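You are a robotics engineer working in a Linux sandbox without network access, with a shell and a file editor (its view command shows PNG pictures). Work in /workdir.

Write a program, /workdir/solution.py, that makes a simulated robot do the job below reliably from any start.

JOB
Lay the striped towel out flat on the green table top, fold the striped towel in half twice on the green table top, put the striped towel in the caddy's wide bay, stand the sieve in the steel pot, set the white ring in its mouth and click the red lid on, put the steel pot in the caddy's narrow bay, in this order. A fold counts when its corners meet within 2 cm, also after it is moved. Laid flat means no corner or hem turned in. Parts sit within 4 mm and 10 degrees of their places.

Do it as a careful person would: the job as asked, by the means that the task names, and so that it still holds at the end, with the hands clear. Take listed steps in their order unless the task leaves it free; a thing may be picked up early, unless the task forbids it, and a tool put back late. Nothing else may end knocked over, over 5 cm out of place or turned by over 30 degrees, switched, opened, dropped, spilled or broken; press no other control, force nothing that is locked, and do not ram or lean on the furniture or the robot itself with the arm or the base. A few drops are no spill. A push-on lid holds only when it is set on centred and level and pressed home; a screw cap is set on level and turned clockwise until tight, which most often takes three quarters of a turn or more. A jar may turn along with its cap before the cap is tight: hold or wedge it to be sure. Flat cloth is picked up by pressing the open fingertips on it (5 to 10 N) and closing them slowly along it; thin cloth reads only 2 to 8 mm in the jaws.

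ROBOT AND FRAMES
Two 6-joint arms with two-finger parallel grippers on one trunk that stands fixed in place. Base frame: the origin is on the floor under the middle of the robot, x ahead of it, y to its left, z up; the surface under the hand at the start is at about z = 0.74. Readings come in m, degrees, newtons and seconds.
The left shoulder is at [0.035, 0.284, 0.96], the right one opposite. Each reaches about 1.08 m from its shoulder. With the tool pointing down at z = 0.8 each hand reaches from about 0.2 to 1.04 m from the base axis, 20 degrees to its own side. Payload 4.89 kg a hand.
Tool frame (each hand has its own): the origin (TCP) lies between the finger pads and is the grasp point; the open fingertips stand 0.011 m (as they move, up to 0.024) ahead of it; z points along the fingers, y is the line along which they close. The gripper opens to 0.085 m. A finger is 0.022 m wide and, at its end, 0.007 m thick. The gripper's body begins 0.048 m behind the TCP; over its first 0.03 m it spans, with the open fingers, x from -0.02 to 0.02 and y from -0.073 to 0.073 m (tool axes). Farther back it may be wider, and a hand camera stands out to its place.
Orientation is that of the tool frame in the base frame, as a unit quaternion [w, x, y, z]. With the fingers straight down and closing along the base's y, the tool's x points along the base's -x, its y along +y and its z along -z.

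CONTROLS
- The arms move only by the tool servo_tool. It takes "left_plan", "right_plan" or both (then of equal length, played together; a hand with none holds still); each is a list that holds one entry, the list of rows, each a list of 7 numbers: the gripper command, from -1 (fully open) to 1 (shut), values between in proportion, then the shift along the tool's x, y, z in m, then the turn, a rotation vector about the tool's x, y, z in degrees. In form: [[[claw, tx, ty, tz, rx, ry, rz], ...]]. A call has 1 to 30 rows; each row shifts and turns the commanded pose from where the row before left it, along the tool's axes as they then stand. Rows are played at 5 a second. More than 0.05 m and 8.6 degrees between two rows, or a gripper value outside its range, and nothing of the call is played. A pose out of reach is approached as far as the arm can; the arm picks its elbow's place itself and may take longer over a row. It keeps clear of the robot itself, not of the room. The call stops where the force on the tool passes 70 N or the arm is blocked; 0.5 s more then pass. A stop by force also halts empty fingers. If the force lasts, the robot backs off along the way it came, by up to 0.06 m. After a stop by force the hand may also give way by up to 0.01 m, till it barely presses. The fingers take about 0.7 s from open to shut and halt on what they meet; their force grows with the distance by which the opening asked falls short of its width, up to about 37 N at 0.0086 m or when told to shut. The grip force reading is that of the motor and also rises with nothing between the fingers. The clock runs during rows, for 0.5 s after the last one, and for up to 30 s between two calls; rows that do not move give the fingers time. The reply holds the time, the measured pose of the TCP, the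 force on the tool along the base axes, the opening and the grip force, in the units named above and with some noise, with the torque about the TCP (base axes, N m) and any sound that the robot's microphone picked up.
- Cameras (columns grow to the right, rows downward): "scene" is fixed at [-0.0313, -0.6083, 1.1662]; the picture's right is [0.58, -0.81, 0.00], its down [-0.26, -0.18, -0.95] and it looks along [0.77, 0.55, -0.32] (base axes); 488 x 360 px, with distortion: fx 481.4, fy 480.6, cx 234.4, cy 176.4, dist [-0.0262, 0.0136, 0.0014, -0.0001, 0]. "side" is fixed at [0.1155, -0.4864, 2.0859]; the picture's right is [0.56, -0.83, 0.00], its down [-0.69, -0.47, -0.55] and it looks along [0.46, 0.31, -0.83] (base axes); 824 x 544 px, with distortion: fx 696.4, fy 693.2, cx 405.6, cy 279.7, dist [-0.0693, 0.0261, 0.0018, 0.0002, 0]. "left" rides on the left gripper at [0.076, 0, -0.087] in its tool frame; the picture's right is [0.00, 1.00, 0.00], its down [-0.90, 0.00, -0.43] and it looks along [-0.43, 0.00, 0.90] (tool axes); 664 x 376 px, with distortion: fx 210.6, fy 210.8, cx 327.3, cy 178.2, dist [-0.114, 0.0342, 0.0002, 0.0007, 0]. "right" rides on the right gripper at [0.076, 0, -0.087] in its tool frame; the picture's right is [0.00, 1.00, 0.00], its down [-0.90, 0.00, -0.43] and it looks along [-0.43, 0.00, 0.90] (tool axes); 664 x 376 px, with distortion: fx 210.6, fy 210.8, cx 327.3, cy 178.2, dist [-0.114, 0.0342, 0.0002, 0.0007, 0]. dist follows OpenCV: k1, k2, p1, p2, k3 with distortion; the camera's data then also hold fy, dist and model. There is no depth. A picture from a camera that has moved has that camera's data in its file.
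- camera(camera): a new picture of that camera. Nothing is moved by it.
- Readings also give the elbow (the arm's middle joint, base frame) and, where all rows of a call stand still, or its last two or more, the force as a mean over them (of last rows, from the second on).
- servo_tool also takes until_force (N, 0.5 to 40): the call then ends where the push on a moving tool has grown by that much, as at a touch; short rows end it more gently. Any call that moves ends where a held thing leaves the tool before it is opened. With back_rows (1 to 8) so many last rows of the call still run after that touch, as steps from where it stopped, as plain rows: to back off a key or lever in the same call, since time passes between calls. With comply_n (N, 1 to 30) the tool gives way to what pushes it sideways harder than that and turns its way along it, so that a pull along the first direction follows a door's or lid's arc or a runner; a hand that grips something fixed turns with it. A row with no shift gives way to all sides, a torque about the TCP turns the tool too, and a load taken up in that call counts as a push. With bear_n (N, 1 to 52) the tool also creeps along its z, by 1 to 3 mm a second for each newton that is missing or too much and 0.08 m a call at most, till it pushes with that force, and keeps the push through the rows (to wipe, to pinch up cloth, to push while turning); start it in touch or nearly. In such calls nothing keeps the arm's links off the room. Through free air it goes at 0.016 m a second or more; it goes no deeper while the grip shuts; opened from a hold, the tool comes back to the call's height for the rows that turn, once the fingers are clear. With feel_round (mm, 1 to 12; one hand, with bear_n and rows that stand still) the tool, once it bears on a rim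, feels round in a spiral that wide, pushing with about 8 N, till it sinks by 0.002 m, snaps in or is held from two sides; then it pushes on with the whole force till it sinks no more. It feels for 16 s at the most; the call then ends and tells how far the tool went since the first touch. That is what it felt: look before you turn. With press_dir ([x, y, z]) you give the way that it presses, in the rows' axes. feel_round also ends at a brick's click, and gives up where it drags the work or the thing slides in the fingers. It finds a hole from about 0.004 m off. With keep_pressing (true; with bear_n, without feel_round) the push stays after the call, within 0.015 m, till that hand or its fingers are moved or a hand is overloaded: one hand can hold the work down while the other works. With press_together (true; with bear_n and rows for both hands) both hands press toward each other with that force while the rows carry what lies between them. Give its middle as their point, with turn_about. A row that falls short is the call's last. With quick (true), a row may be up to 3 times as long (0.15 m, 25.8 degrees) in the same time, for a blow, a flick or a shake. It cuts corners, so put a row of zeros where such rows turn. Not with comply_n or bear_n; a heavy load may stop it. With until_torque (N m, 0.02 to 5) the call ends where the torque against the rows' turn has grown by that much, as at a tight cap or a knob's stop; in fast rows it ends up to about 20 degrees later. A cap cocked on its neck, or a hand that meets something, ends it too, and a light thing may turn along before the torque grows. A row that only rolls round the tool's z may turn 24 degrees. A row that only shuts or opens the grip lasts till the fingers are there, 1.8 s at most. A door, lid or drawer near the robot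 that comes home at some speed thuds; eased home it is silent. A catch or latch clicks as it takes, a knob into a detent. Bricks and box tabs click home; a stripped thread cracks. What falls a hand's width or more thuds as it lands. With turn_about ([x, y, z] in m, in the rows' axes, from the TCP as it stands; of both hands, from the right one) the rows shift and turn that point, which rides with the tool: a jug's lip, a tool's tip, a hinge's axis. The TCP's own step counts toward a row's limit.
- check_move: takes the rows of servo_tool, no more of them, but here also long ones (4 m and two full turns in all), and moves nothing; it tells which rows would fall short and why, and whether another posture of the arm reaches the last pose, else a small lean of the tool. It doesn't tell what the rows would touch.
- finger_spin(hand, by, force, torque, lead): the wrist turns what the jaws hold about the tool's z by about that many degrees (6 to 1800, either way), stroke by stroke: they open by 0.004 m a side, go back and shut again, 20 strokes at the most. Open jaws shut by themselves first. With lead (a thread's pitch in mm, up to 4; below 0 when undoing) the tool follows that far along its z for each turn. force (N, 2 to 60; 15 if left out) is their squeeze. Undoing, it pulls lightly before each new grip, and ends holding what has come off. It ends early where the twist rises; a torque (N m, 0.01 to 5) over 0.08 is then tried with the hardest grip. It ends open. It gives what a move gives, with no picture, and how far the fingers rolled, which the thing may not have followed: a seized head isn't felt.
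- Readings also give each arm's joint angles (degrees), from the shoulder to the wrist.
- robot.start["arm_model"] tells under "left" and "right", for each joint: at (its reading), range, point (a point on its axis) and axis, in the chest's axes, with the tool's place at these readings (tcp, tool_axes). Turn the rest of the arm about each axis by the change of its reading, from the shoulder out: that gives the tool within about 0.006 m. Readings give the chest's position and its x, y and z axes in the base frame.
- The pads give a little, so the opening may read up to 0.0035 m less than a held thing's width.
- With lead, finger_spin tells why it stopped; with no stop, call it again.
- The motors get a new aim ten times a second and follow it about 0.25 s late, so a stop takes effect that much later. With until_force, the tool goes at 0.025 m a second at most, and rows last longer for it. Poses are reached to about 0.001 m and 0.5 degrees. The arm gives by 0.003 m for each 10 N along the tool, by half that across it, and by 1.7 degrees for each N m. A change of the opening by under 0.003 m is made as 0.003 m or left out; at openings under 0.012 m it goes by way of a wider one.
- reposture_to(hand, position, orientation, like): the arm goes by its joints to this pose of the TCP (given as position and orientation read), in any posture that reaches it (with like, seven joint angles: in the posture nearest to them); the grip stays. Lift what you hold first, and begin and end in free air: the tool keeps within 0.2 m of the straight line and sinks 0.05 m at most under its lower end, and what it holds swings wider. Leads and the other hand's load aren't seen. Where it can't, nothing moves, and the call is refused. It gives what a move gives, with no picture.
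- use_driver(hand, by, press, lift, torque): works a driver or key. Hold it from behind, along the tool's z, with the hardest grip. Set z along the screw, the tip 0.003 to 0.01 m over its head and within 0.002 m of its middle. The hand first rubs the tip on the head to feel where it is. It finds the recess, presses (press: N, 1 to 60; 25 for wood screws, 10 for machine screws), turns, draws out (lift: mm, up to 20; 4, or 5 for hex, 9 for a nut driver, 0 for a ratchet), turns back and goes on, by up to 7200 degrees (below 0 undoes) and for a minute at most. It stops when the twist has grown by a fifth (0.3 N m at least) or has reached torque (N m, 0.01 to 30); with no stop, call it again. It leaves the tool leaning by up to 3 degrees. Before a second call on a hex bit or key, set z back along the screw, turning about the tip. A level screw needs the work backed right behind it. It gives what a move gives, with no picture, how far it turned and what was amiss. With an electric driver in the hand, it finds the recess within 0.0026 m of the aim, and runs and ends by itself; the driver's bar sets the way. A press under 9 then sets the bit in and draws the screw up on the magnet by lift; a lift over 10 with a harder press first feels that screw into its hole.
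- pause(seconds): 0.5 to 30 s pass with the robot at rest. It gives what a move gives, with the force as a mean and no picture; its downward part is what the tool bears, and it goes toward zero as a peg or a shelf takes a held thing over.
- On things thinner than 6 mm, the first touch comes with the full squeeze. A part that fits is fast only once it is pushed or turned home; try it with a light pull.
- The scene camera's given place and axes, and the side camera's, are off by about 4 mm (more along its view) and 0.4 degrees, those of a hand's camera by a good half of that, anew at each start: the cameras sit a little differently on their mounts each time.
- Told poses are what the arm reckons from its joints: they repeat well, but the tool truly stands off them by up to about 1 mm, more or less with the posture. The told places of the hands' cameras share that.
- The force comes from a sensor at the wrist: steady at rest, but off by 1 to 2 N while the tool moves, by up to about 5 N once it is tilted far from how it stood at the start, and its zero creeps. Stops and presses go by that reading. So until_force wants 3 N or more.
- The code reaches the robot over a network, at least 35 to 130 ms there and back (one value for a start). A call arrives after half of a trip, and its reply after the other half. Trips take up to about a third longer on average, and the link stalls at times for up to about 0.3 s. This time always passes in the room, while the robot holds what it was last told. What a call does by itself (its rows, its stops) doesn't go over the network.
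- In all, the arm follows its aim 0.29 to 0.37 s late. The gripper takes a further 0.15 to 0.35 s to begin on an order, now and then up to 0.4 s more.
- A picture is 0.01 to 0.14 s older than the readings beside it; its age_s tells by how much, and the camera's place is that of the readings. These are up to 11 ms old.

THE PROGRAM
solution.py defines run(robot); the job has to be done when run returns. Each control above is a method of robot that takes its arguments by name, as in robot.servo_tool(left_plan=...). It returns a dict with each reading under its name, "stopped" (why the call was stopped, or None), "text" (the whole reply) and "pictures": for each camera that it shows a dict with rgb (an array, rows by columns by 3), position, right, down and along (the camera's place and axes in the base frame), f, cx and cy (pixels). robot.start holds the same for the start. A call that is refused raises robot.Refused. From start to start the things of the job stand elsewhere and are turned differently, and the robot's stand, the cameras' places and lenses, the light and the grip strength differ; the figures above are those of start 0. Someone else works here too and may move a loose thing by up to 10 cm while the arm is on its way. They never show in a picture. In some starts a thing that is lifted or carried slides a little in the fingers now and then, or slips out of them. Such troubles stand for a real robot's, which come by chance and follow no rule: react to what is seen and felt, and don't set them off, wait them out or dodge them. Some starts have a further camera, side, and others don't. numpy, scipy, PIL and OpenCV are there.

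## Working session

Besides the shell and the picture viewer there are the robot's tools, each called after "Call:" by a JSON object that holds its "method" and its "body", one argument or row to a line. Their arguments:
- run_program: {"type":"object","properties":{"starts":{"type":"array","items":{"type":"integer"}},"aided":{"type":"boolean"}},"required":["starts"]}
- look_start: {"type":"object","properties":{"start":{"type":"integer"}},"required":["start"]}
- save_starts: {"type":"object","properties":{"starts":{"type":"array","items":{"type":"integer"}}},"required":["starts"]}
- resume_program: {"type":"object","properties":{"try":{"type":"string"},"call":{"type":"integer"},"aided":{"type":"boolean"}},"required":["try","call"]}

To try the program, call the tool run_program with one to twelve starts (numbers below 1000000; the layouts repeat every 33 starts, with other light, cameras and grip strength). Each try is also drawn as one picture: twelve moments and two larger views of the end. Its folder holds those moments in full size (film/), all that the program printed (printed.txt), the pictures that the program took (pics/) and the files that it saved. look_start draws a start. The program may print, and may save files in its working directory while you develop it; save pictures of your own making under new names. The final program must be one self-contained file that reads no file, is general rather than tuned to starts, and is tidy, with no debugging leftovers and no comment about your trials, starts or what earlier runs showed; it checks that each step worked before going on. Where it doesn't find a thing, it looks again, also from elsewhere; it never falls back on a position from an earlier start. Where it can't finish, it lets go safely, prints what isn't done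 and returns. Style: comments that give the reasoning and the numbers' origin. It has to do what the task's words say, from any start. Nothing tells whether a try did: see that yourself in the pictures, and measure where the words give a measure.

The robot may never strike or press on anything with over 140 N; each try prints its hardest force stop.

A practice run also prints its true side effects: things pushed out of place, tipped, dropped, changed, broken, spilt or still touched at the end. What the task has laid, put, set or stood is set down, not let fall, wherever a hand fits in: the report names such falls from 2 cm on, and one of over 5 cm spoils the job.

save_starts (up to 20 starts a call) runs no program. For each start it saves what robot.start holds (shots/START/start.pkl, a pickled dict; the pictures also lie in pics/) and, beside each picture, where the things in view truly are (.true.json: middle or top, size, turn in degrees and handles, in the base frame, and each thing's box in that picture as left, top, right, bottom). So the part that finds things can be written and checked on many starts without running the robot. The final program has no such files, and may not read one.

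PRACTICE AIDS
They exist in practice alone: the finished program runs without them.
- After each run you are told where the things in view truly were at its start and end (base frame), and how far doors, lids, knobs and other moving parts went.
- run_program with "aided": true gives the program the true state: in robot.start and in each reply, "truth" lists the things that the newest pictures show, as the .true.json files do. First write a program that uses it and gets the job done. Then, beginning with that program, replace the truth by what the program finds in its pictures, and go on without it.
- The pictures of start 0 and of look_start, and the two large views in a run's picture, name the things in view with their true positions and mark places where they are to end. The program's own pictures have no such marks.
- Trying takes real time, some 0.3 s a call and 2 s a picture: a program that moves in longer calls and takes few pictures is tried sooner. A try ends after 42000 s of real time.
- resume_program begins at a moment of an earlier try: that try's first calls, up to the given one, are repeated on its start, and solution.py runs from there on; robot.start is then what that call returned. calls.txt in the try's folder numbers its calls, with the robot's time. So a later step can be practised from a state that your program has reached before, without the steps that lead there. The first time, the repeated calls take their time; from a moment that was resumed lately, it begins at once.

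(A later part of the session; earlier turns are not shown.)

Call:
{"method": "run_program", "body": {
  "starts": [0,1,2,3,5,8,10,16,18,22,26,31],
  "aided": true
}}

```text
start 0: the program ran to its end; ended at 168 s after 92 calls; force stops 0; side effects: none; picture: runs/019_start0/film.png
truly, at the start (base frame, m): striped towel middle [0.906, 0.158, 0.758], its own corners [[0.771, 0.143, 0.773], [0.868, 0.166, 0.741], [1.013, 0.236, 0.741], [0.919, 0.059, 0.741]], 25% lying open; green table top top [0.875, 0.15, 0.74], turned -90.0 degrees; caddy's wide bay top [0.905, -0.213, 0.745], turned -90.0 degrees; steel pot middle [0.669, -0.248, 0.768], turned -95.0 degrees; brass sieve middle [0.625, -0.123, 0.764], turned 88.0 degrees; splash ring middle [0.701, -0.12, 0.747], turned -79.0 degrees; washer lid middle [0.679, -0.325, 0.75], turned 166.0 degrees; caddy's narrow bay top [0.905, -0.34, 0.745], turned -90.0 degrees; wooden caddy middle [0.905, -0.25, 0.756], turned -90.0 degrees
truly, at the end (base frame, m): striped towel middle [0.921, -0.222, 0.757], its own corners [[0.806, -0.202, 0.748], [0.929, -0.3, 0.746], [0.825, -0.153, 0.757], [0.811, -0.235, 0.755]], 23% lying open; green table top top [0.875, 0.15, 0.74], turned -90.0 degrees; caddy's wide bay top [0.905, -0.213, 0.745], turned -90.0 degrees; steel pot middle [0.669, -0.248, 0.768], turned -95.0 degrees; brass sieve middle [0.625, -0.123, 0.764], turned 88.0 degrees; splash ring middle [0.701, -0.12, 0.747], turned -79.0 degrees; washer lid middle [0.679, -0.325, 0.75], turned 166.0 degrees; caddy's narrow bay top [0.905, -0.34, 0.745], turned -90.0 degrees; wooden caddy middle [0.905, -0.25, 0.756], turned -90.0 degrees; folded yellow t-shirt middle [0.808, 0.548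, 0.77], turned -89.0 degrees; folded yellow t-shirt middle [0.803, 0.552, 0.75], turned -91.0 degrees; door lever middle [0.489, 0.772, 1.021], turned to -0.0 degrees (shut 0.0, open 40.0)
truly, parts that move: door lever turns from 0 (shut) to 40 (open) degrees: -0 at the start, -0 to -0 on the way, -0 at the end

start 1: the program ran to its end; ended at 120 s after 59 calls; force stops 0; side effects: none; picture: runs/019_start1/film.png
truly, at the start (base frame, m): striped towel middle [0.885, 0.292, 0.76], its own corners [[0.782, 0.235, 0.761], [0.839, 0.297, 0.741], [0.993, 0.381, 0.741], [0.931, 0.208, 0.741]], 22% lying open; green table top top [0.875, 0.2, 0.74], turned -90.0 degrees; caddy's wide bay top [0.905, -0.163, 0.745], turned -90.0 degrees; steel pot middle [0.725, -0.175, 0.768], turned 165.0 degrees; brass sieve middle [0.653, -0.161, 0.764], turned 76.0 degrees; splash ring middle [0.721, -0.248, 0.747], turned -175.0 degrees; washer lid middle [0.679, -0.323, 0.75], turned 89.0 degrees; caddy's narrow bay top [0.905, -0.29, 0.745], turned -90.0 degrees; wooden caddy middle [0.905, -0.2, 0.756], turned -90.0 degrees
truly, at the end (base frame, m): striped towel middle [0.818, 0.307, 0.761], its own corners [[0.822, 0.403, 0.741], [0.851, 0.401, 0.741], [0.814, 0.252, 0.741], [0.771, 0.238, 0.741]], 20% lying open; green table top top [0.875, 0.2, 0.74], turned -90.0 degrees; caddy's wide bay top [0.905, -0.163, 0.745], turned -90.0 degrees; steel pot middle [0.725, -0.175, 0.768], turned 165.0 degrees; brass sieve middle [0.653, -0.161, 0.764], turned 76.0 degrees; splash ring middle [0.721, -0.248, 0.747], turned -175.0 degrees; washer lid middle [0.679, -0.323, 0.75], turned 89.0 degrees; caddy's narrow bay top [0.905, -0.29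, 0.745], turned -90.0 degrees; wooden caddy middle [0.905, -0.2, 0.756], turned -90.0 degrees
truly, parts that move: door lever turns from 0 (shut) to 40 (open) degrees: -0 at the start, -0 to -0 on the way, -0 at the end

start 2: the program ran to its end; ended at 148 s after 77 calls; force stops 0; side effects: none; picture: runs/019_start2/film.png
truly, at the start (base frame, m): striped towel middle [0.968, 0.261, 0.76], its own corners [[0.838, 0.206, 0.758], [0.927, 0.228, 0.741], [1.053, 0.365, 0.741], [1.004, 0.356, 0.741]], 20% lying open; green table top top [0.875, 0.2, 0.74], turned -90.0 degrees; caddy's wide bay top [0.905, -0.163, 0.745], turned -90.0 degrees; steel pot middle [0.718, -0.111, 0.768], turned -159.0 degrees; brass sieve middle [0.667, -0.247, 0.764], turned 60.0 degrees; splash ring middle [0.624, -0.069, 0.747], turned -14.0 degrees; washer lid middle [0.669, -0.331, 0.75], turned 28.0 degrees; caddy's narrow bay top [0.905, -0.29, 0.745], turned -90.0 degrees; wooden caddy middle [0.905, -0.2, 0.756], turned -90.0 degrees
truly, at the end (base frame, m): striped towel middle [0.92, -0.173, 0.755], its own corners [[0.841, -0.118, 0.746], [0.921, -0.245, 0.746], [0.824, -0.103, 0.751], [0.824, -0.084, 0.759]], 27% lying open; green table top top [0.875, 0.2, 0.74], turned -90.0 degrees; caddy's wide bay top [0.905, -0.163, 0.745], turned -90.0 degrees; steel pot middle [0.718, -0.111, 0.768], turned -159.0 degrees; brass sieve middle [0.667, -0.247, 0.764], turned 60.0 degrees; splash ring middle [0.624, -0.069, 0.747], turned -14.0 degrees; washer lid middle [0.669, -0.331, 0.75], turned 28.0 degrees; caddy's narrow bay top [0.905, -0.29, 0.745], turned -90.0 degrees; wooden caddy middle [0.905, -0.2, 0.756], turned -90.0 degrees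; folded yellow t-shirt middle [0.808, 0.598, 0.77], turned -89.0 degrees; folded yellow t-shirt middle [0.803, 0.602, 0.75], turned -91.0 degrees; door lever middle [0.489, 0.822, 1.021], turned to -0.0 degrees (shut 0.0, open 40.0)
truly, parts that move: door lever turns from 0 (shut) to 40 (open) degrees: -0 at the start, -0 to -0 on the way, -0 at the end

start 3: the program ran to its end; ended at 204 s after 85 calls; force stops 0; side effects: none; picture: runs/019_start3/film.png
truly, at the start (base frame, m): striped towel middle [0.922, 0.25, 0.762], its own corners [[0.818, 0.205, 0.743], [0.882, 0.26, 0.741], [1.029, 0.329, 0.741], [0.976, 0.196, 0.754]], 18% lying open; green table top top [0.875, 0.2, 0.74], turned -90.0 degrees; caddy's wide bay top [0.905, -0.163, 0.745], turned -90.0 degrees; steel pot middle [0.665, -0.089, 0.768], turned -34.0 degrees; brass sieve middle [0.704, -0.196, 0.764], turned 93.0 degrees; splash ring middle [0.638, -0.174, 0.747], turned -165.0 degrees; washer lid middle [0.699, -0.269, 0.75], turned -118.0 degrees; caddy's narrow bay top [0.905, -0.29, 0.745], turned -90.0 degrees; wooden caddy middle [0.905, -0.2, 0.756], turned -90.0 degrees
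truly, at the end (base frame, m): striped towel middle [0.811, 0.235, 0.744], its own corners [[0.693, 0.444, 0.741], [0.876, 0.407, 0.766], [0.88, 0.026, 0.749], [0.705, 0.03, 0.744]], 76% lying open; green table top top [0.875, 0.2, 0.74], turned -90.0 degrees; caddy's wide bay top [0.905, -0.163, 0.745], turned -90.0 degrees; steel pot middle [0.665, -0.089, 0.768], turned -34.0 degrees; brass sieve middle [0.704, -0.196, 0.764], turned 93.0 degrees; splash ring middle [0.638, -0.174, 0.747], turned -165.0 degrees; washer lid middle [0.699, -0.269, 0.75], turned -118.0 degrees; caddy's narrow bay top [0.905, -0.29, 0.745], turned -90.0 degrees; wooden caddy middle [0.905, -0.2, 0.756], turned -90.0 degrees
truly, parts that move: door lever turns from 0 (shut) to 40 (open) degrees: -0 at the start, -0 to -0 on the way, -0 at the end

start 5: the program ran to its end; ended at 150 s after 76 calls; force stops 0; side effects: none; picture: runs/019_start5/film.png
truly, at the start (base frame, m): striped towel middle [0.899, 0.213, 0.757], its own corners [[0.785, 0.183, 0.744], [0.857, 0.223, 0.741], [1.022, 0.28, 0.741], [0.922, 0.129, 0.741]], 23% lying open; green table top top [0.875, 0.15, 0.74], turned -90.0 degrees; caddy's wide bay top [0.905, -0.213, 0.745], turned -90.0 degrees; steel pot middle [0.72, -0.126, 0.768], turned -80.0 degrees; brass sieve middle [0.69, -0.283, 0.764], turned -137.0 degrees; splash ring middle [0.696, -0.202, 0.747], turned -162.0 degrees; washer lid middle [0.69, -0.382, 0.75], turned 66.0 degrees; caddy's narrow bay top [0.905, -0.34, 0.745], turned -90.0 degrees
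truly, at the end (base frame, m): striped towel middle [0.943, -0.14, 0.758], its own corners [[0.879, -0.001, 0.741], [0.886, 0.024, 0.761], [0.84, -0.138, 0.756], [0.998, -0.228, 0.748]], 33% lying open; green table top top [0.875, 0.15, 0.74], turned -90.0 degrees; caddy's wide bay top [0.905, -0.213, 0.745], turned -90.0 degrees; steel pot middle [0.72, -0.126, 0.768], turned -80.0 degrees; brass sieve middle [0.69, -0.283, 0.764], turned -137.0 degrees; splash ring middle [0.696, -0.202, 0.747], turned -162.0 degrees; washer lid middle [0.69, -0.382, 0.75], turned 66.0 degrees; caddy's narrow bay top [0.905, -0.34, 0.745], turned -90.0 degrees; wooden caddy middle [0.905, -0.25, 0.756], turned -90.0 degrees; folded yellow t-shirt middle [0.808, 0.548, 0.77], turned -89.0 degrees; folded yellow t-shirt middle [0.803, 0.552, 0.75], turned -91.0 degrees; door lever middle [0.489, 0.772, 1.021], turned to -0.0 degrees (shut 0.0, open 40.0)
truly, parts that move: door lever turns from 0 (shut) to 40 (open) degrees: -0 at the start, -0 to -0 on the way, -0 at the end

start 8: the program ran to its end; ended at 158 s after 74 calls; force stops 0; side effects: blot towel on the floor; picture: runs/019_start8/film.png
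truly, at the start (base frame, m): striped towel middle [0.906, 0.265, 0.762], its own corners [[0.793, 0.222, 0.748], [0.867, 0.274, 0.741], [1.016, 0.344, 0.741], [0.959, 0.185, 0.741]], 21% lying open; green table top top [0.875, 0.2, 0.74], turned -90.0 degrees; caddy's wide bay top [0.905, -0.163, 0.745], turned -90.0 degrees; steel pot middle [0.716, -0.07, 0.768], turned 35.0 degrees; brass sieve middle [0.636, -0.21, 0.764], turned 130.0 degrees; splash ring middle [0.728, -0.31, 0.747], turned -75.0 degrees; washer lid middle [0.632, -0.324, 0.75], turned -34.0 degrees; caddy's narrow bay top [0.905, -0.29, 0.745], turned -90.0 degrees
truly, at the end (base frame, m): striped towel middle [0.485, 0.186, 0.015], its own corners [[0.367, 0.148, 0.001], [0.409, 0.221, 0.001], [0.447, 0.294, 0.004], [0.591, 0.124, 0.01]], 23% lying open; green table top top [0.875, 0.2, 0.74], turned -90.0 degrees; caddy's wide bay top [0.905, -0.163, 0.745], turned -90.0 degrees; steel pot middle [0.716, -0.07, 0.768], turned 35.0 degrees; brass sieve middle [0.636, -0.21, 0.764], turned 130.0 degrees; splash ring middle [0.728, -0.31, 0.747], turned -75.0 degrees; washer lid middle [0.632, -0.324, 0.75], turned -34.0 degrees; caddy's narrow bay top [0.905, -0.29, 0.745], turned -90.0 degrees; wooden caddy middle [0.905, -0.2, 0.756], turned -90.0 degrees
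truly, parts that move: door lever turns from 0 (shut) to 40 (open) degrees: -0 at the start, -0 to -0 on the way, -0 at the end

start 10: the program ran to its end; ended at 175 s after 94 calls; force stops 0; side effects: none; picture: runs/019_start10/film.png
truly, at the start (base frame, m): striped towel middle [0.907, 0.221, 0.762], its own corners [[0.802, 0.167, 0.744], [0.865, 0.23, 0.741], [1.012, 0.302, 0.741], [0.95, 0.155, 0.741]], 20% lying open; green table top top [0.875, 0.15, 0.74], turned -90.0 degrees; caddy's wide bay top [0.905, -0.213, 0.745], turned -90.0 degrees; steel pot middle [0.615, -0.201, 0.768], turned -80.0 degrees; brass sieve middle [0.717, -0.172, 0.764], turned -75.0 degrees; splash ring middle [0.694, -0.315, 0.747], turned -165.0 degrees; washer lid middle [0.717, -0.418, 0.75], turned -70.0 degrees; caddy's narrow bay top [0.905, -0.34, 0.745], turned -90.0 degrees
truly, at the end (base frame, m): striped towel middle [0.92, -0.223, 0.752], its own corners [[0.827, -0.206, 0.746], [0.866, -0.151, 0.746], [0.83, -0.155, 0.765], [0.866, -0.166, 0.768]], 25% lying open; green table top top [0.875, 0.15, 0.74], turned -90.0 degrees; caddy's wide bay top [0.905, -0.213, 0.745], turned -90.0 degrees; steel pot middle [0.615, -0.201, 0.768], turned -80.0 degrees; brass sieve middle [0.717, -0.172, 0.764], turned -75.0 degrees; splash ring middle [0.694, -0.315, 0.747], turned -165.0 degrees; washer lid middle [0.717, -0.418, 0.75], turned -70.0 degrees; caddy's narrow bay top [0.905, -0.34, 0.745], turned -90.0 degrees; wooden caddy middle [0.905, -0.25, 0.756], turned -90.0 degrees; folded yellow t-shirt middle [0.808, 0.548, 0.77], turned -89.0 degrees; folded yellow t-shirt middle [0.803, 0.552, 0.75], turned -91.0 degrees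; door lever middle [0.489, 0.772, 1.021], turned to -0.0 degrees (shut 0.0, open 40.0)
truly, parts that move: door lever turns from 0 (shut) to 40 (open) degrees: -0 at the start, -0 to -0 on the way, -0 at the end

start 16: the program ran to its end; ended at 63 s after 31 calls; force stops 0; side effects: blot towel on the floor; picture: runs/019_start16/film.png
truly, at the start (base frame, m): striped towel middle [0.852, 0.172, 0.762], its own corners [[0.741, 0.129, 0.749], [0.813, 0.181, 0.741], [0.977, 0.252, 0.741], [0.858, 0.241, 0.741]], 20% lying open; green table top top [0.875, 0.15, 0.74], turned -90.0 degrees; caddy's wide bay top [0.905, -0.213, 0.745], turned -90.0 degrees; steel pot middle [0.709, -0.12, 0.768], turned 140.0 degrees; brass sieve middle [0.723, -0.205, 0.764], turned 48.0 degrees; splash ring middle [0.659, -0.348, 0.747], turned 145.0 degrees; washer lid middle [0.644, -0.24, 0.75], turned -13.0 degrees; caddy's narrow bay top [0.905, -0.34, 0.745], turned -90.0 degrees
truly, at the end (base frame, m): striped towel middle [0.533, 0.132, 0.012], its own corners [[0.347, 0.071, 0.012], [0.456, 0.173, 0.002], [0.536, 0.187, 0.033], [0.666, 0.143, 0.001]], 30% lying open; green table top top [0.875, 0.15, 0.74], turned -90.0 degrees; caddy's wide bay top [0.905, -0.213, 0.745], turned -90.0 degrees; steel pot middle [0.709, -0.12, 0.768], turned 140.0 degrees; brass sieve middle [0.723, -0.205, 0.764], turned 48.0 degrees; splash ring middle [0.659, -0.348, 0.747], turned 145.0 degrees; washer lid middle [0.644, -0.24, 0.75], turned -13.0 degrees; caddy's narrow bay top [0.905, -0.34, 0.745], turned -90.0 degrees; wooden caddy middle [0.905, -0.25, 0.756], turned -90.0 degrees

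start 18: the program crashed; ended at 88 s after 43 calls; force stops 0; side effects: none; picture: runs/019_start18/film.png
truly, at the start (base frame, m): striped towel middle [0.898, 0.148, 0.761], its own corners [[0.793, 0.101, 0.756], [0.859, 0.155, 0.741], [0.994, 0.243, 0.741], [0.903, 0.234, 0.741]], 21% lying open; green table top top [0.925, 0.15, 0.74], turned -90.0 degrees; caddy's wide bay top [0.955, -0.213, 0.745], turned -90.0 degrees; steel pot middle [0.766, -0.176, 0.768], turned -94.0 degrees; brass sieve middle [0.723, -0.299, 0.764], turned -86.0 degrees; splash ring middle [0.698, -0.17, 0.747], turned 175.0 degrees; washer lid middle [0.721, -0.372, 0.75], turned -142.0 degrees; caddy's narrow bay top [0.955, -0.34, 0.745], turned -90.0 degrees
truly, at the end (base frame, m): striped towel middle [0.814, 0.181, 0.741], its own corners [[0.688, -0.035, 0.741], [0.961, -0.018, 0.744], [0.94, 0.395, 0.751], [0.665, 0.379, 0.743]], 100% lying open; green table top top [0.925, 0.15, 0.74], turned -90.0 degrees; caddy's wide bay top [0.955, -0.213, 0.745], turned -90.0 degrees; steel pot middle [0.766, -0.176, 0.768], turned -94.0 degrees; brass sieve middle [0.723, -0.299, 0.764], turned -86.0 degrees; splash ring middle [0.698, -0.17, 0.747], turned 175.0 degrees; washer lid middle [0.721, -0.372, 0.75], turned -142.0 degrees; caddy's narrow bay top [0.955, -0.34, 0.745], turned -90.0 degrees; wooden caddy middle [0.955, -0.25, 0.756], turned -90.0 degrees
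truly, parts that move: door lever turns from 0 (shut) to 40 (open) degrees: -0 at the start, -0 to -0 on the way, -0 at the end
AttributeError: 'NoneType' object has no attribute 'radians'

The above exception was the direct cause of the following exception:

Traceback (most recent call last):
  File "solution.py", line 1285, in run
    job.fold_lengthwise(t); t=job.look(job.middle-[0.05,0],height=1.0,layers=2); log('FOLD1')
    ~~~~~~~~~~~~~~~~~~~^^^
  File "solution.py", line 808, in fold_lengthwise
    if self.carry_over(pinches, targets, 1):
       ~~~~~~~~~~~~~~~^^^^^^^^^^^^^^^^^^^^^
  File "solution.py", line 785, in carry_over
    if not self.pinch(*pinches, layers=layers, dip=2 if layers > 1 else 0):
           ~~~~~~~~~~^^^^^^^^^^^^^^^^^^^^^^^^^^^^^^^^^^^^^^^^^^^^^^^^^^^^^
  File "solution.py", line 614, in pinch
    axes = turn(at(across(p.outward), 0), dip) @ hand_axes(p.yaw, p.lean)
                                                 ~~~~~~~~~^^^^^^^^^^^^^^^
  File "solution.py", line 66, in hand_axes
    return turn([h[1], -h[0], 0], lean) @ turn(UP, yaw) @ DOWN
           ~~~~^^^^^^^^^^^^^^^^^^^^^^^^
  File "solution.py", line 57, in turn
    return Rotation.from_rotvec(unit(axis) * np.radians(deg)).as_matrix()
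                                             ~~~~~~~~~~^^^^^
TypeError: loop of ufunc does not support argument 0 of type NoneType which has no callable radians method

start 22: the program ran to its end; ended at 85 s after 41 calls; force stops 0; side effects: blot towel on the floor; picture: runs/019_start22/film.png
truly, at the start (base frame, m): striped towel middle [0.962, 0.22, 0.76], its own corners [[0.849, 0.17, 0.755], [0.915, 0.236, 0.741], [1.085, 0.286, 0.741], [0.989, 0.128, 0.741]], 22% lying open; green table top top [0.925, 0.15, 0.74], turned -90.0 degrees; caddy's wide bay top [0.955, -0.213, 0.745], turned -90.0 degrees; steel pot middle [0.704, -0.271, 0.768], turned 83.0 degrees; brass sieve middle [0.769, -0.15, 0.764], turned -84.0 degrees; splash ring middle [0.776, -0.273, 0.747], turned 178.0 degrees; washer lid middle [0.762, -0.373, 0.75], turned 129.0 degrees; caddy's narrow bay top [0.955, -0.34, 0.745], turned -90.0 degrees
truly, at the end (base frame, m): striped towel middle [0.588, 0.107, 0.018], its own corners [[0.533, 0.093, 0.047], [0.73, 0.168, 0.001], [0.592, 0.089, 0.001], [0.592, 0.107, 0.018]], 23% lying open; green table top top [0.925, 0.15, 0.74], turned -90.0 degrees; caddy's wide bay top [0.955, -0.213, 0.745], turned -90.0 degrees; steel pot middle [0.704, -0.271, 0.768], turned 83.0 degrees; brass sieve middle [0.769, -0.15, 0.764], turned -84.0 degrees; splash ring middle [0.776, -0.273, 0.747], turned 178.0 degrees; washer lid middle [0.762, -0.373, 0.75], turned 129.0 degrees; caddy's narrow bay top [0.955, -0.34, 0.745], turned -90.0 degrees; wooden caddy middle [0.955, -0.25, 0.756], turned -90.0 degrees
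truly, parts that move: door lever turns from 0 (shut) to 40 (open) degrees: -0 at the start, -0 to -0 on the way, -0 at the end

start 26: the program crashed; ended at 105 s after 43 calls; force stops 0; side effects: none; picture: runs/019_start26/film.png
truly, at the start (base frame, m): striped towel middle [0.904, 0.303, 0.759], its own corners [[0.792, 0.254, 0.758], [0.854, 0.303, 0.741], [1.026, 0.372, 0.741], [0.915, 0.401, 0.741]], 23% lying open; green table top top [0.875, 0.25, 0.74], turned -90.0 degrees; caddy's wide bay top [0.905, -0.113, 0.745], turned -90.0 degrees; steel pot middle [0.716, -0.06, 0.768], turned 174.0 degrees; brass sieve middle [0.634, -0.037, 0.764], turned -4.0 degrees; splash ring middle [0.708, -0.242, 0.747], turned -137.0 degrees; washer lid middle [0.69, -0.137, 0.75], turned -2.0 degrees; caddy's narrow bay top [0.905, -0.24, 0.745], turned -90.0 degrees; wooden caddy middle [0.905, -0.15, 0.756], turned -90.0 degrees
truly, at the end (base frame, m): striped towel middle [0.784, 0.287, 0.741], its own corners [[0.649, 0.495, 0.741], [0.91, 0.476, 0.744], [0.92, 0.082, 0.754], [0.648, 0.078, 0.744]], 99% lying open; green table top top [0.875, 0.25, 0.74], turned -90.0 degrees; caddy's wide bay top [0.905, -0.113, 0.745], turned -90.0 degrees; steel pot middle [0.716, -0.06, 0.768], turned 174.0 degrees; brass sieve middle [0.634, -0.037, 0.764], turned -4.0 degrees; splash ring middle [0.708, -0.242, 0.747], turned -137.0 degrees; washer lid middle [0.69, -0.137, 0.75], turned -2.0 degrees; caddy's narrow bay top [0.905, -0.24, 0.745], turned -90.0 degrees; wooden caddy middle [0.905, -0.15, 0.756], turned -90.0 degrees
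truly, parts that move: door lever turns from 0 (shut) to 40 (open) degrees: -0 at the start, -0 to -0 on the way, -0 at the end
AttributeError: 'NoneType' object has no attribute 'radians'

The above exception was the direct cause of the following exception:

Traceback (most recent call last):
  File "solution.py", line 1285, in run
    job.fold_lengthwise(t); t=job.look(job.middle-[0.05,0],height=1.0,layers=2); log('FOLD1')
    ~~~~~~~~~~~~~~~~~~~^^^
  File "solution.py", line 808, in fold_lengthwise
    if self.carry_over(pinches, targets, 1):
       ~~~~~~~~~~~~~~~^^^^^^^^^^^^^^^^^^^^^
  File "solution.py", line 785, in carry_over
    if not self.pinch(*pinches, layers=layers, dip=2 if layers > 1 else 0):
           ~~~~~~~~~~^^^^^^^^^^^^^^^^^^^^^^^^^^^^^^^^^^^^^^^^^^^^^^^^^^^^^
  File "solution.py", line 614, in pinch
    axes = turn(at(across(p.outward), 0), dip) @ hand_axes(p.yaw, p.lean)
                                                 ~~~~~~~~~^^^^^^^^^^^^^^^
  File "solution.py", line 66, in hand_axes
    return turn([h[1], -h[0], 0], lean) @ turn(UP, yaw) @ DOWN
           ~~~~^^^^^^^^^^^^^^^^^^^^^^^^
  File "solution.py", line 57, in turn
    return Rotation.from_rotvec(unit(axis) * np.radians(deg)).as_matrix()
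                                             ~~~~~~~~~~^^^^^
TypeError: loop of ufunc does not support argument 0 of type NoneType which has no callable radians method

start 31: the program ran to its end; ended at 73 s after 60 calls; force stops 0; side effects: none; picture: runs/019_start31/film.png
truly, at the start (base frame, m): striped towel middle [0.927, 0.206, 0.762], its own corners [[0.807, 0.177, 0.755], [0.88, 0.222, 0.741], [1.044, 0.27, 0.743], [0.923, 0.232, 0.795]], 19% lying open; green table top top [0.875, 0.15, 0.74], turned -90.0 degrees; caddy's wide bay top [0.905, -0.213, 0.745], turned -90.0 degrees; steel pot middle [0.663, -0.136, 0.768], turned -6.0 degrees; brass sieve middle [0.65, -0.217, 0.764], turned -103.0 degrees; splash ring middle [0.727, -0.236, 0.747], turned -101.0 degrees; washer lid middle [0.69, -0.319, 0.75], turned -51.0 degrees; caddy's narrow bay top [0.905, -0.34, 0.745], turned -90.0 degrees; folded yellow t-shirt middle [0.808, 0.548, 0.77], turned -89.0 degrees; folded yellow t-shirt middle [0.803, 0.552, 0.75], turned -91.0 degrees
truly, at the end (base frame, m): striped towel middle [0.778, 0.247, 0.757], its own corners [[0.838, 0.293, 0.741], [0.791, 0.247, 0.765], [0.671, 0.103, 0.741], [0.796, 0.249, 0.741]], 27% lying open; green table top top [0.875, 0.15, 0.74], turned -90.0 degrees; caddy's wide bay top [0.905, -0.213, 0.745], turned -90.0 degrees; steel pot middle [0.663, -0.136, 0.768], turned -6.0 degrees; brass sieve middle [0.65, -0.217, 0.764], turned -103.0 degrees; splash ring middle [0.727, -0.236, 0.747], turned -101.0 degrees; washer lid middle [0.69, -0.319, 0.75], turned -51.0 degrees; caddy's narrow bay top [0.905, -0.34, 0.745], turned -90.0 degrees; folded yellow t-shirt middle [0.808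, 0.548, 0.77], turned -89.0 degrees; folded yellow t-shirt middle [0.803, 0.552, 0.75], turned -91.0 degrees
truly, parts that move: door lever turns from 0 (shut) to 40 (open) degrees: -0 at the start, -0 to -0 on the way, -0 at the end
```

```bash
cd /workdir; cat dev/l.sh; for s in 8 16 22; do echo "=== $s"; bash dev/l.sh runs/019_start$s 170 | tail -32; done
```

```text
#!/bin/bash
grep -v "\] cam " runs/$1/log.txt | sed 's/ e=\[[^]]*\]//g; s/; the commanded.*//; s/ stops so far.*//; s/the force on the tool changed by as much as was asked/FORCE/; s/{.quick.: [A-Za-z]*}//' | cut -c1-${2:-200}
=== 8
=== 16
=== 22grep: runs/runs/019_start8/log.txt: No such file or directory
grep: runs/runs/019_start16/log.txt: No such file or directory
grep: runs/runs/019_start22/log.txt: No such file or directory
```

```bash
cd /workdir && for s in 8 16 22; do echo "=== $s"; bash dev/l.sh 019_start$s 190 | grep -v "^ *$" | awk '{a[NR]=$0} END{for(i=1;i<=NR;i++) print a[i]}' > /tmp/l$s.txt; grep -n "TROUBLE\|held thing" /tmp/l$s.txt | cut -c1-200; done; tail -28 /tmp/l16.txt
```

```text
=== 8
91:TROUBLE the towel wasn't found on the table
=== 16
39:TROUBLE the towel wasn't found on the table
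=== 22
52:TROUBLE the towel wasn't found on the table
   TRUE [[0.714, 0.125, 0.741], [0.813, 0.212, 0.741], [0.771, 0.489, 0.908], [0.79, 0.377, 0.791]] open 0.3 top 0.955 d01,23,03,12,02,13 [132, 163, 268, 326, 405, 174]
trail [0.8408, 0.185] 1.0 on_hem 1 157.1989 -30
[9] t=20.1 +1.5 8 rows  | r [0.7869, 0.1009, 0.9644] F=[-0.5, 0.6, 1.1] w=0.0753 right hand out of reach, approached as far as the arm can: row 2 (row 2: joint 3 at its end (1 is at the shou
[10] t=22.5 +2.4 6 rows  | r [0.7896, 0.1146, 0.9337] F=[0.0, 0.2, 0.4] w=0.0445 right hand out of reach, approached as far as the arm can: row 1 (row 1: joint 3 at its end (1 is at the shou
[11] t=25.1 +2.6 6 rows  | r [0.6194, -0.2501, 1.0211] F=[0.3, -0.8, -0.4] w=0.085
[12] t=30.4 +5.3 23 rows  | l [0.7779, 0.3411, 0.7775] F=[0.7, -0.4, 0.9] w=0.0023
[13] t=33.2 +2.8 10 rows  | l [0.8018, 0.341, 0.8296] F=[0.1, 0.2, -0.6] w=0.046
[14] t=35.3 +2.1 6 rows  | l [0.7783, 0.1902, 1.0474] F=[-0.4, 0.4, 0.3] w=0.085 | r [0.6193, -0.25, 1.0213] F=[-0.5, 0.4, -0.1] w=0.085
   TRUE [[0.689, 0.12, 0.741], [0.83, 0.231, 0.741], [0.83, 0.399, 0.742], [0.797, 0.215, 0.753]] open 0.22 top 0.796 d01,23,03,12,02,13 [179, 187, 144, 168, 313, 39]
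flat? [0.1348, 0.1652, 0.2439, 0.2905] [0.0186, 0.0415, 0.0542, 0.0259] 0.0542 [1.0, 0.3971, 0.3125] 0.0967
hang [0.6856, 0.1206] 1.0
[16] t=37.6 +2.3 5 rows  | l [0.6883, 0.1431, 0.8345] F=[-0.1, 0.4, 0.2] w=0.0445
[17] t=38.9 +1.3 3 rows  | l [0.688, 0.1433, 0.7646] F=[-0.4, -0.4, 0.7] w=0.0445
[18] t=41.6 +2.7 10 rows {'bear_n': 7} | l [0.7093, 0.1399, 0.7651] F=[-2.1, 0.2, 7.6] w=0.0027
[19] t=45.8 +4.2 30 rows  | l [0.7381, 0.0525, 1.1236] F=[-0.4, 0.2, 0.6] w=0.0027 left hand out of reach, approached as far as the arm can: row 17 (row 17: joint 6 at its end (1 is at the s
[20] t=48.3 +2.5 9 rows  | l [0.4872, 0.1373, 0.8459] F=[0.7, -0.5, 0.9] w=0.0027
[21] t=50.7 +2.4 2 rows  | r [0.6194, -0.2499, 1.0215] F=[-0.5, -0.1, 0.2] w=0.085
[22] t=52.8 +2.1 26 rows  | l [0.4874, 0.135, 1.0978] F=[-0.3, -0.3, -0.4] w=0.0027 left hand out of reach, approached as far as the arm can: row 7 (row 7: joint 6 at its end (1 is at the sh
[23] t=56.4 +3.6 10 rows  | l [0.4876, 0.14, 1.1493] F=[-0.2, 0.0, -0.3] w=0.046
[24] t=58.8 +2.4 9 rows  | l [0.4869, 0.1393, 1.1496] F=[-0.1, -0.2, 0.1] w=0.0499 | r [0.6194, -0.2499, 1.0215] F=[0.2, 0.3, 0.2] w=0.085 left hand out of reach, approached as far as the ar
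   TRUE [[0.347, 0.071, 0.012], [0.456, 0.173, 0.002], [0.536, 0.187, 0.033], [0.666, 0.143, 0.001]] open 0.3 top 0.041 d01,23,03,12,02,13 [150, 141, 327, 87, 223, 212]
[26] t=60.5 +1.7 9 rows  | l [0.4874, 0.1386, 1.1494] F=[-0.2, -0.1, -0.1] w=0.085 | r [0.6194, -0.2499, 1.0215] F=[0.3, 0.0, 0.3] w=0.085 left hand out of reach, approached as far as the ar
   TRUE [[0.347, 0.071, 0.012], [0.456, 0.173, 0.002], [0.536, 0.187, 0.033], [0.666, 0.143, 0.001]] open 0.3 top 0.041 d01,23,03,12,02,13 [150, 141, 327, 87, 223, 212]
[28] t=61.7 +1.2 9 rows  | l [0.4885, 0.1376, 1.1492] F=[-0.1, 0.3, 0.2] w=0.085 | r [0.6194, -0.2499, 1.0214] F=[0.2, 0.0, 0.2] w=0.085 left hand out of reach, approached as far as the arm 
   TRUE [[0.347, 0.071, 0.012], [0.456, 0.173, 0.002], [0.536, 0.187, 0.033], [0.666, 0.143, 0.001]] open 0.3 top 0.041 d01,23,03,12,02,13 [150, 141, 327, 87, 223, 212]
[30] t=62.8 +1.1 9 rows  | l [0.4888, 0.1369, 1.1493] F=[-0.3, 0.1, -0.2] w=0.085 | r [0.6194, -0.2499, 1.0215] F=[0.4, 0.4, 0.0] w=0.085 left hand out of reach, approached as far as the arm
   TRUE [[0.347, 0.071, 0.012], [0.456, 0.173, 0.002], [0.536, 0.187, 0.033], [0.666, 0.143, 0.001]] open 0.3 top 0.041 d01,23,03,12,02,13 [150, 141, 327, 87, 223, 212]
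TROUBLE the towel wasn't found on the table
```

View /workdir/runs/019_start16/film.png

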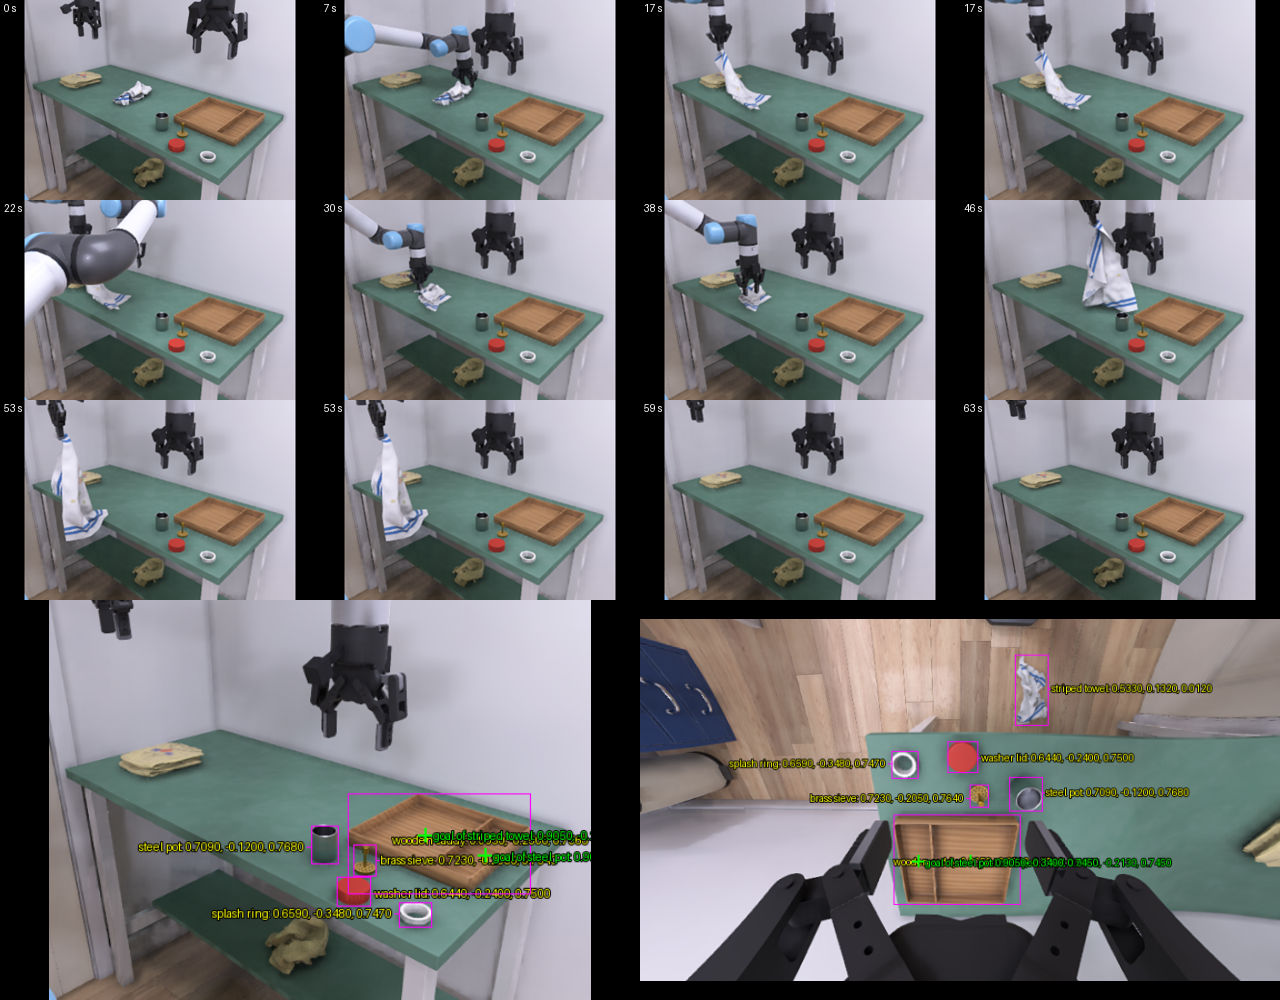

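```bash
cd /workdir && grep -h "out of reach" runs/019_start16/log.txt | cut -c1-700 | head -5; echo; for s in 0 1 2 3 5 8 10 16 18 22 26 31; do echo "== $s"; grep -h "out of reach" runs/019_start$s/log.txt | sed 's/ | .*w=[0-9.]* \(left\|right\) hand/ \1/; s/out of reach, approached as far as the arm can//; s/(1 is at the shoulder[^)]*)//g' | cut -c1-170 | head -4; done; cat src/z_debug.py
```

```text
[9] t=20.1 +1.5 8 rows {'quick': True} | r [0.7869, 0.1009, 0.9644] e=[-2.3, -110.0, 131.7] F=[-0.5, 0.6, 1.1] w=0.0753 right hand out of reach, approached as far as the arm can: row 2 (row 2: joint 3 at its end (1 is at the shoulder); short by 0.006 m and 4.0 degrees)
[10] t=22.5 +2.4 6 rows  | r [0.7896, 0.1146, 0.9337] e=[-22.6, -86.6, 164.3] F=[0.0, 0.2, 0.4] w=0.0445 right hand out of reach, approached as far as the arm can: row 1 (row 1: joint 3 at its end (1 is at the shoulder); short by 0.011 m and 0.0 degrees)
[19] t=45.8 +4.2 30 rows  | l [0.7381, 0.0525, 1.1236] e=[-21.1, -397.5, 161.0] F=[-0.4, 0.2, 0.6] w=0.0027 left hand out of reach, approached as far as the arm can: row 17 (row 17: joint 6 at its end (1 is at the shoulder); short by 0.016 m and 8.0 degrees)
[22] t=52.8 +2.1 26 rows  | l [0.4874, 0.135, 1.0978] e=[-291.8, -205.0, 317.8] F=[-0.3, -0.3, -0.4] w=0.0027 left hand out of reach, approached as far as the arm can: row 7 (row 7: joint 6 at its end (1 is at the shoulder); short by 0.042 m and 2.0 degrees)
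[24] t=58.8 +2.4 9 rows {'quick': True} | l [0.4869, 0.1393, 1.1496] e=[-292.3, -50.7, 99.6] F=[-0.1, -0.2, 0.1] w=0.0499 | r [0.6194, -0.2499, 1.0215] e=[-0.6, 0.1, 1.5] F=[0.2, 0.3, 0.2] w=0.085 left hand out of reach, approached as far as the arm can: row 1 (row 1: joint 6 at its end (1 is at the shoulder); short by 0.035 m and 19.0 degrees)

== 0
[17] t=40.9 +1.1 6 rows {'quick': True} right : row 1 (row 1: joint 3 at its end ; short by 0.025 m and 0.0 degrees)
[19] t=43.5 +2.6 6 rows {'quick': True} right : row 1 (row 1: joint 3 at its end ; short by 0.01 m and 0.0 degrees)
[31] t=66.9 +1.0 6 rows {'quick': True} right : row 1 (row 1: joint 3 at its end ; short by 0.049 m and 0.0 degrees)
[33] t=68.7 +1.8 6 rows {'quick': True} right : row 1 (row 1: joint 3 at its end ; short by 0.024 m and 0.0 degrees)
== 1
[9] t=20.4 +2.2 6 rows {'quick': True} right : row 6 (row 6: joint 3 at its end ; short by 0.011 m and 8.0 degrees)
[11] t=24.0 +2.3 10 rows {'bear_n': 7} right : row 5 (row 5: joint 3 at its end ; short by 0.003 m and 0.0 degrees)
[13] t=27.6 +2.5 9 rows  right : row 1 (row 1: joint 3 at its end ; short by 0.011 m and 0.0 degrees)
[14] t=28.6 +1.0 8 rows {'quick': True} right : row 1 (row 1: joint 3 at its end ; short by 0.056 m and 0.0 degrees)
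== 2
[17] t=39.9 +0.9 6 rows {'quick': True} right : row 1 (row 1: joint 3 at its end ; short by 0.037 m and 0.0 degrees)
[19] t=41.6 +1.7 6 rows {'quick': True} right : row 1 (row 1: joint 3 at its end ; short by 0.01 m and 0.0 degrees)
[31] t=67.0 +1.7 6 rows {'quick': True} right : row 1 (row 1: joint 3 at its end ; short by 0.025 m and 0.0 degrees)
== 3
[9] t=19.1 +2.1 9 rows {'quick': True} right : row 2 (row 2: joint 3 at its end ; short by 0.015 m and 12.0 degrees)
[10] t=20.7 +1.6 7 rows  right : row 1 (row 1: joint 3 at its end ; short by 0.01 m and 0.0 degrees)
[24] t=54.6 +2.6 10 rows {'bear_n': 7} right : row 6 (row 6: joint 3 at its end ; short by 0.001 m and 0.0 degrees)
[26] t=57.5 +1.8 9 rows  right : row 2 (row 2: joint 3 at its end ; short by 0.032 m and 0.0 degrees)
== 5
== 8
[11] t=21.6 +1.2 10 rows {'bear_n': 7} right : row 2 (row 2: joint 3 at its end ; short by 0.0 m and 0.0 degrees)
[38] t=83.3 +1.4 10 rows  right : row 3 (row 3: joint 3 at its end ; short by 0.011 m and 0.0 degrees)
[53] t=119.2 +1.4 9 rows  right : row 3 (row 3: joint 3 at its end ; short by 0.032 m and 0.0 degrees)
[54] t=120.2 +1.0 9 rows {'quick': True} right : row 1 (row 1: joint 3 at its end ; short by 0.011 m and 0.0 degrees)
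== 10
[17] t=39.2 +1.0 6 rows {'quick': True} right : row 1 (row 1: joint 3 at its end ; short by 0.037 m and 0.0 degrees)
[19] t=41.9 +2.7 6 rows {'quick': True} right : row 1 (row 1: joint 3 at its end ; short by 0.02 m and 0.0 degrees)
[31] t=63.8 +0.9 6 rows {'quick': True} right : row 1 (row 1: joint 3 at its end ; short by 0.049 m and 0.0 degrees)
[33] t=65.6 +1.8 6 rows {'quick': True} right : row 1 (row 1: joint 3 at its end ; short by 0.025 m and 0.0 degrees)
== 16
[9] t=20.1 +1.5 8 rows {'quick': True} right : row 2 (row 2: joint 3 at its end ; short by 0.006 m and 4.0 degrees)
[10] t=22.5 +2.4 6 rows  right : row 1 (row 1: joint 3 at its end ; short by 0.011 m and 0.0 degrees)
[19] t=45.8 +4.2 30 rows  left : row 17 (row 17: joint 6 at its end ; short by 0.016 m and 8.0 degrees)
[22] t=52.8 +2.1 26 rows  left : row 7 (row 7: joint 6 at its end ; short by 0.042 m and 2.0 degrees)
== 18
[27] t=59.6 +0.9 6 rows {'quick': True} right : row 1 (row 1: joint 3 at its end ; short by 0.013 m and 0.0 degrees)
== 22
[29] t=71.0 +3.3 30 rows  left : row 13 (row 13: joint 6 at its end ; short by 0.005 m and 2.0 degrees)
[32] t=77.1 +2.1 23 rows  left : row 7 (row 7: joint 6 at its end ; short by 0.044 m and 3.0 degrees)
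[34] t=81.1 +1.4 9 rows {'quick': True} left : row 1 (row 1: joint 6 at its end ; short by 0.028 m and 19.0 degrees)
[36] t=82.6 +1.5 9 rows {'quick': True} left : row 1 (row 1: joint 6 at its end ; short by 0.025 m and 19.0 degrees)
== 26
== 31
[12] t=24.7 +2.0 10 rows {'bear_n': 7} right : row 6 (row 6: joint 3 at its end ; short by 0.003 m and 0.0 degrees)
[14] t=27.2 +1.5 9 rows  right : row 1 (row 1: joint 3 at its end ; short by 0.011 m and 0.0 degrees)
[15] t=28.2 +1.0 8 rows {'quick': True} right : row 1 (row 1: joint 3 at its end ; short by 0.056 m and 0.0 degrees)
[16] t=32.5 +4.3 24 rows  left : row 18 (row 18: the arm would meet the other arm; short by 0.011 m and 0.0 degrees) the right wrist leant on something, up to 7 N
def draw_towel(t, corners=(), label='', marks=(), box=(0.58,1.14,-0.14,0.58), k=1.0):
    v=t.view; im=v.rgb[:,:,::-1].copy(); im[~v.seen]//=3
    im=cv2.resize(im,None,fx=k,fy=k,interpolation=cv2.INTER_CUBIC)
    P=lambda xy:(int(round(((xy[1]-v.origin[1])/v.cell+.5)*k-.5)),int(round(((xy[0]-v.origin[0])/v.cell+.5)*k-.5)))
    if t.found:
        cv2.polylines(im,[np.array([P(p) for p in t.rim])],True,(255,0,255),1)
        for c in corners:
            cv2.line(im,P(c.xy),P(c.xy+0.03*c.short),(0,0,255),1); cv2.line(im,P(c.xy),P(c.xy+0.05*c.long),(0,255,255),1)
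            cv2.putText(im,f'{c.score:.2f}',P(c.xy-0.02*c.inward-[0,0.02]),0,0.35,(0,0,0),1)
    for m in marks: cv2.circle(im,P(m),3,(0,0,255),1)
    a=P((box[0],box[2])); b=P((box[1],box[3])); im=im[max(a[1],0):b[1],max(a[0],0):b[0]].copy()
    cv2.putText(im,label,(3,12),0,0.4,(0,0,0),3); cv2.putText(im,label,(3,12),0,0.4,(0,255,255),1)
    return im


import time as _time, os as _os, json as _json
np.set_printoptions(precision=4, suppress=True, linewidth=200)
_DBG = {'n': 0, 't': 0.0, 'k': 0, 'quiet': False}
RESUME = False
VAR = {}
def log(*a):
    if _DBG['quiet']: return
    with open('log.txt', 'a') as f:
        print(*[np.round(x, 4).tolist() if isinstance(x, (np.ndarray, np.floating, float)) else x for x in a], file=f)
def dbg_call(arms, what, hands):
    r = arms.reply; _DBG['n'] += 1
    extra = [l for l in r['text'].split('\n') if not l.startswith(('left_', 'right_', 'chest', 'time_s')) and 'joints allow' not in l]
    log(f"[{_DBG['n']}] t={r['time_s']} +{r['time_s']-_DBG['t']:.1f} {what}", *[f"| {h[0]} {r[h+'_position']} e={np.round(1000*(arms.pose(h)[0]-arms.aim[h][0]),1).tolist()} F={np.round(arms.force(h),1).tolist()} w={r[h+'_gripper_width']}" for h in hands], *(['!!', r['stopped']] if r['stopped'] else []), *extra)
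    _DBG['t'] = r['time_s']
def dbg_picture(camera, r):
    _DBG['n'] += 1; log(f"[{_DBG['n']}] cam {camera}")
    _DBG['truth'] = {x['name']: x for x in r.get('truth', [])}
    for x in r.get('truth', []):
        if 'towel' in x['name'] and not _DBG.get('notowel'):
            c = np.array(x['own_corners']); d = lambda i, j: round(1000*dist(c[i], c[j]))
            log('   TRUE', c, 'open', x['lies_open'], 'top', x['top_z'], 'd01,23,03,12,02,13', [d(0,1), d(2,3), d(0,3), d(1,2), d(0,2), d(1,3)])
def dbg_truth(arms):
    if 'truth' in arms.robot.start: arms.picture('scene')
def dbg_towel(t, name=''):
    _DBG['k'] += 1
    tr = _DBG.get('truth', {}).get('striped towel')
    cv2.imwrite(f"v{_DBG['n']:03d}.png", draw_towel(t, t.corners() if t.found else (), f"{_DBG['n']} {t.area/0.108:.2f}" if t.found else '', marks=tr['own_corners'] if tr else (), k=1.5))
_PN = {'sieve': 'brass sieve', 'ring': 'splash ring', 'lid': 'washer lid', 'pot': 'steel pot'}
def dbg_part(part, xy):
    t = _DBG.get('truth', {}).get(_PN[part.name])
    if t: log('   PART', part.name, 'err mm', np.round(1000*(xy - t['centre'][:2]), 1))
def dbg_parts(arms):
    if 'truth' not in arms.robot.start: return
    arms.picture('right')
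    for k, n in _PN.items():
        t = _DBG['truth'].get(n)
        if t: log('   TRUE', k, t['centre'], t['tilt'], t['foot_top_z'])
def dbg_pics(arms, cams):
    for c in cams:
        try: arms.picture(c)
        except Exception as e: log('nocam', c)
```

```bash
cd /workdir && python3 -c "
import pickle,numpy as np
s=pickle.load(open('shots/0/start.pkl','rb'))
import json
print(json.dumps(s['arm_model'])[:3500])
print(s['left_joint angles'],s['right_joint angles'])
print([k for k in s])
"
```

```text
{"left": {"at": [10.65, 3.33, 0.0, 104.23, 107.57, 90.0, 10.62], "range": [[-170.0, 170.0], [-95.0, 112.0], [0.0, 0.0], [2.0, 164.0], [-66.0, 273.0], [-170.0, 170.0], [-175.0, 175.0]], "point": [[0.06, 0.42, 0.0], [0.0345, 0.2844, 0.0], [0.0345, 0.2844, 0.0], [0.0829, 0.4086, 0.4243], [0.4502, 0.3395, 0.306], [0.4268, 0.2146, 0.306], [0.5251, 0.1962, 0.2061]], "axis": [[0.0, 0.0, -1.0], [0.1849, 0.9828, 0.0], [0.0, 0.0, 0.0], [0.1849, 0.9828, 0.0], [-0.1849, -0.9828, 0.0], [0.9828, -0.1849, 0.0003], [-0.0003, 0.0001, 1.0]], "slides": [false, false, false, false, false, false, false], "tcp": [0.5251, 0.1961, 0.064], "tool_axes": [[-1.0, 0.0007, -0.0003], [0.0007, 1.0, -0.0001], [0.0003, -0.0001, -1.0]]}, "right": {"at": [-3.98, 18.48, 0.0, 86.59, 105.17, 90.0, -3.97], "range": [[-170.0, 170.0], [-95.0, 112.0], [0.0, 0.0], [2.0, 164.0], [-66.0, 273.0], [-170.0, 170.0], [-175.0, 175.0]], "point": [[0.06, -0.42, 0.0], [0.0696, -0.2823, 0.0], [0.0696, -0.2823, 0.0], [0.1949, -0.4224, 0.4031], [0.5725, -0.4486, 0.3011], [0.5813, -0.3219, 0.3011], [0.6812, -0.3289, 0.2013]], "axis": [[0.0, 0.0, 1.0], [0.0694, 0.9976, 0.0], [0.0, 0.0, 0.0], [0.0694, 0.9976, 0.0], [-0.0694, -0.9976, 0.0], [-0.9976, 0.0694, -0.0016], [0.0016, -0.0002, -1.0]], "slides": [false, false, false, false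, false, false, false], "tcp": [0.6815, -0.3289, 0.0593], "tool_axes": [[-1.0, 0.0002, -0.0016], [0.0002, 1.0, -0.0002], [0.0016, -0.0002, -1.0]]}}
[10.7, 3.3, 0.0, 104.2, 107.6, 90.0, 10.6] [-4.0, 18.5, 0.0, 86.6, 105.2, 90.0, -4.0]
['stopped', 'text', 'time_s', 'left_position', 'left_orientation', 'left_ft_force', 'left_torque', 'left_gripper_width', 'left_gripper_force', 'left_joint angles', 'left_elbow', 'right_position', 'right_orientation', 'right_ft_force', 'right_torque', 'right_gripper_width', 'right_gripper_force', 'right_joint angles', 'right_elbow', 'chest position', 'chest axes', 'pictures', 'arm_model']
```

```bash
cd /workdir && cat dev/seq.py; python3 dev/seq.py 0.42 10 runs/019_start{0,1,2,3,5,8}; python3 -c "
from PIL import Image; print(Image.open('dev/m.png').size)"
```

```text
import sys,glob,cv2,numpy as np
sys.path.insert(0,'dev'); from util import tile
sc=float(sys.argv[1]); cols=int(sys.argv[2]); rows=[]
for d in sys.argv[3:]:
    ims=[]
    for f in sorted(glob.glob(f'runs/{d}/v*.png')):
        im=cv2.resize(cv2.imread(f),None,fx=sc,fy=sc,interpolation=cv2.INTER_AREA)
        cv2.putText(im,d.split('start')[-1],(im.shape[1]-45,14),0,0.45,(255,255,255),1); ims.append(im)
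    if ims: rows.append(tile(ims,cols))
cv2.imwrite('dev/m.png',np.vstack(rows))
(1980, 1056)Traceback (most recent call last):
  File "/workdir/dev/seq.py", line 10, in <module>
    cv2.imwrite('dev/m.png',np.vstack(rows))
                            ~~~~~~~~~^^^^^^
    return _nx.concatenate(arrs, 0, dtype=dtype, casting=casting)
           ~~~~~~~~~~~~~~~^^^^^^^^^^^^^^^^^^^^^^^^^^^^^^^^^^^^^^^
ValueError: need at least one array to concatenate
```

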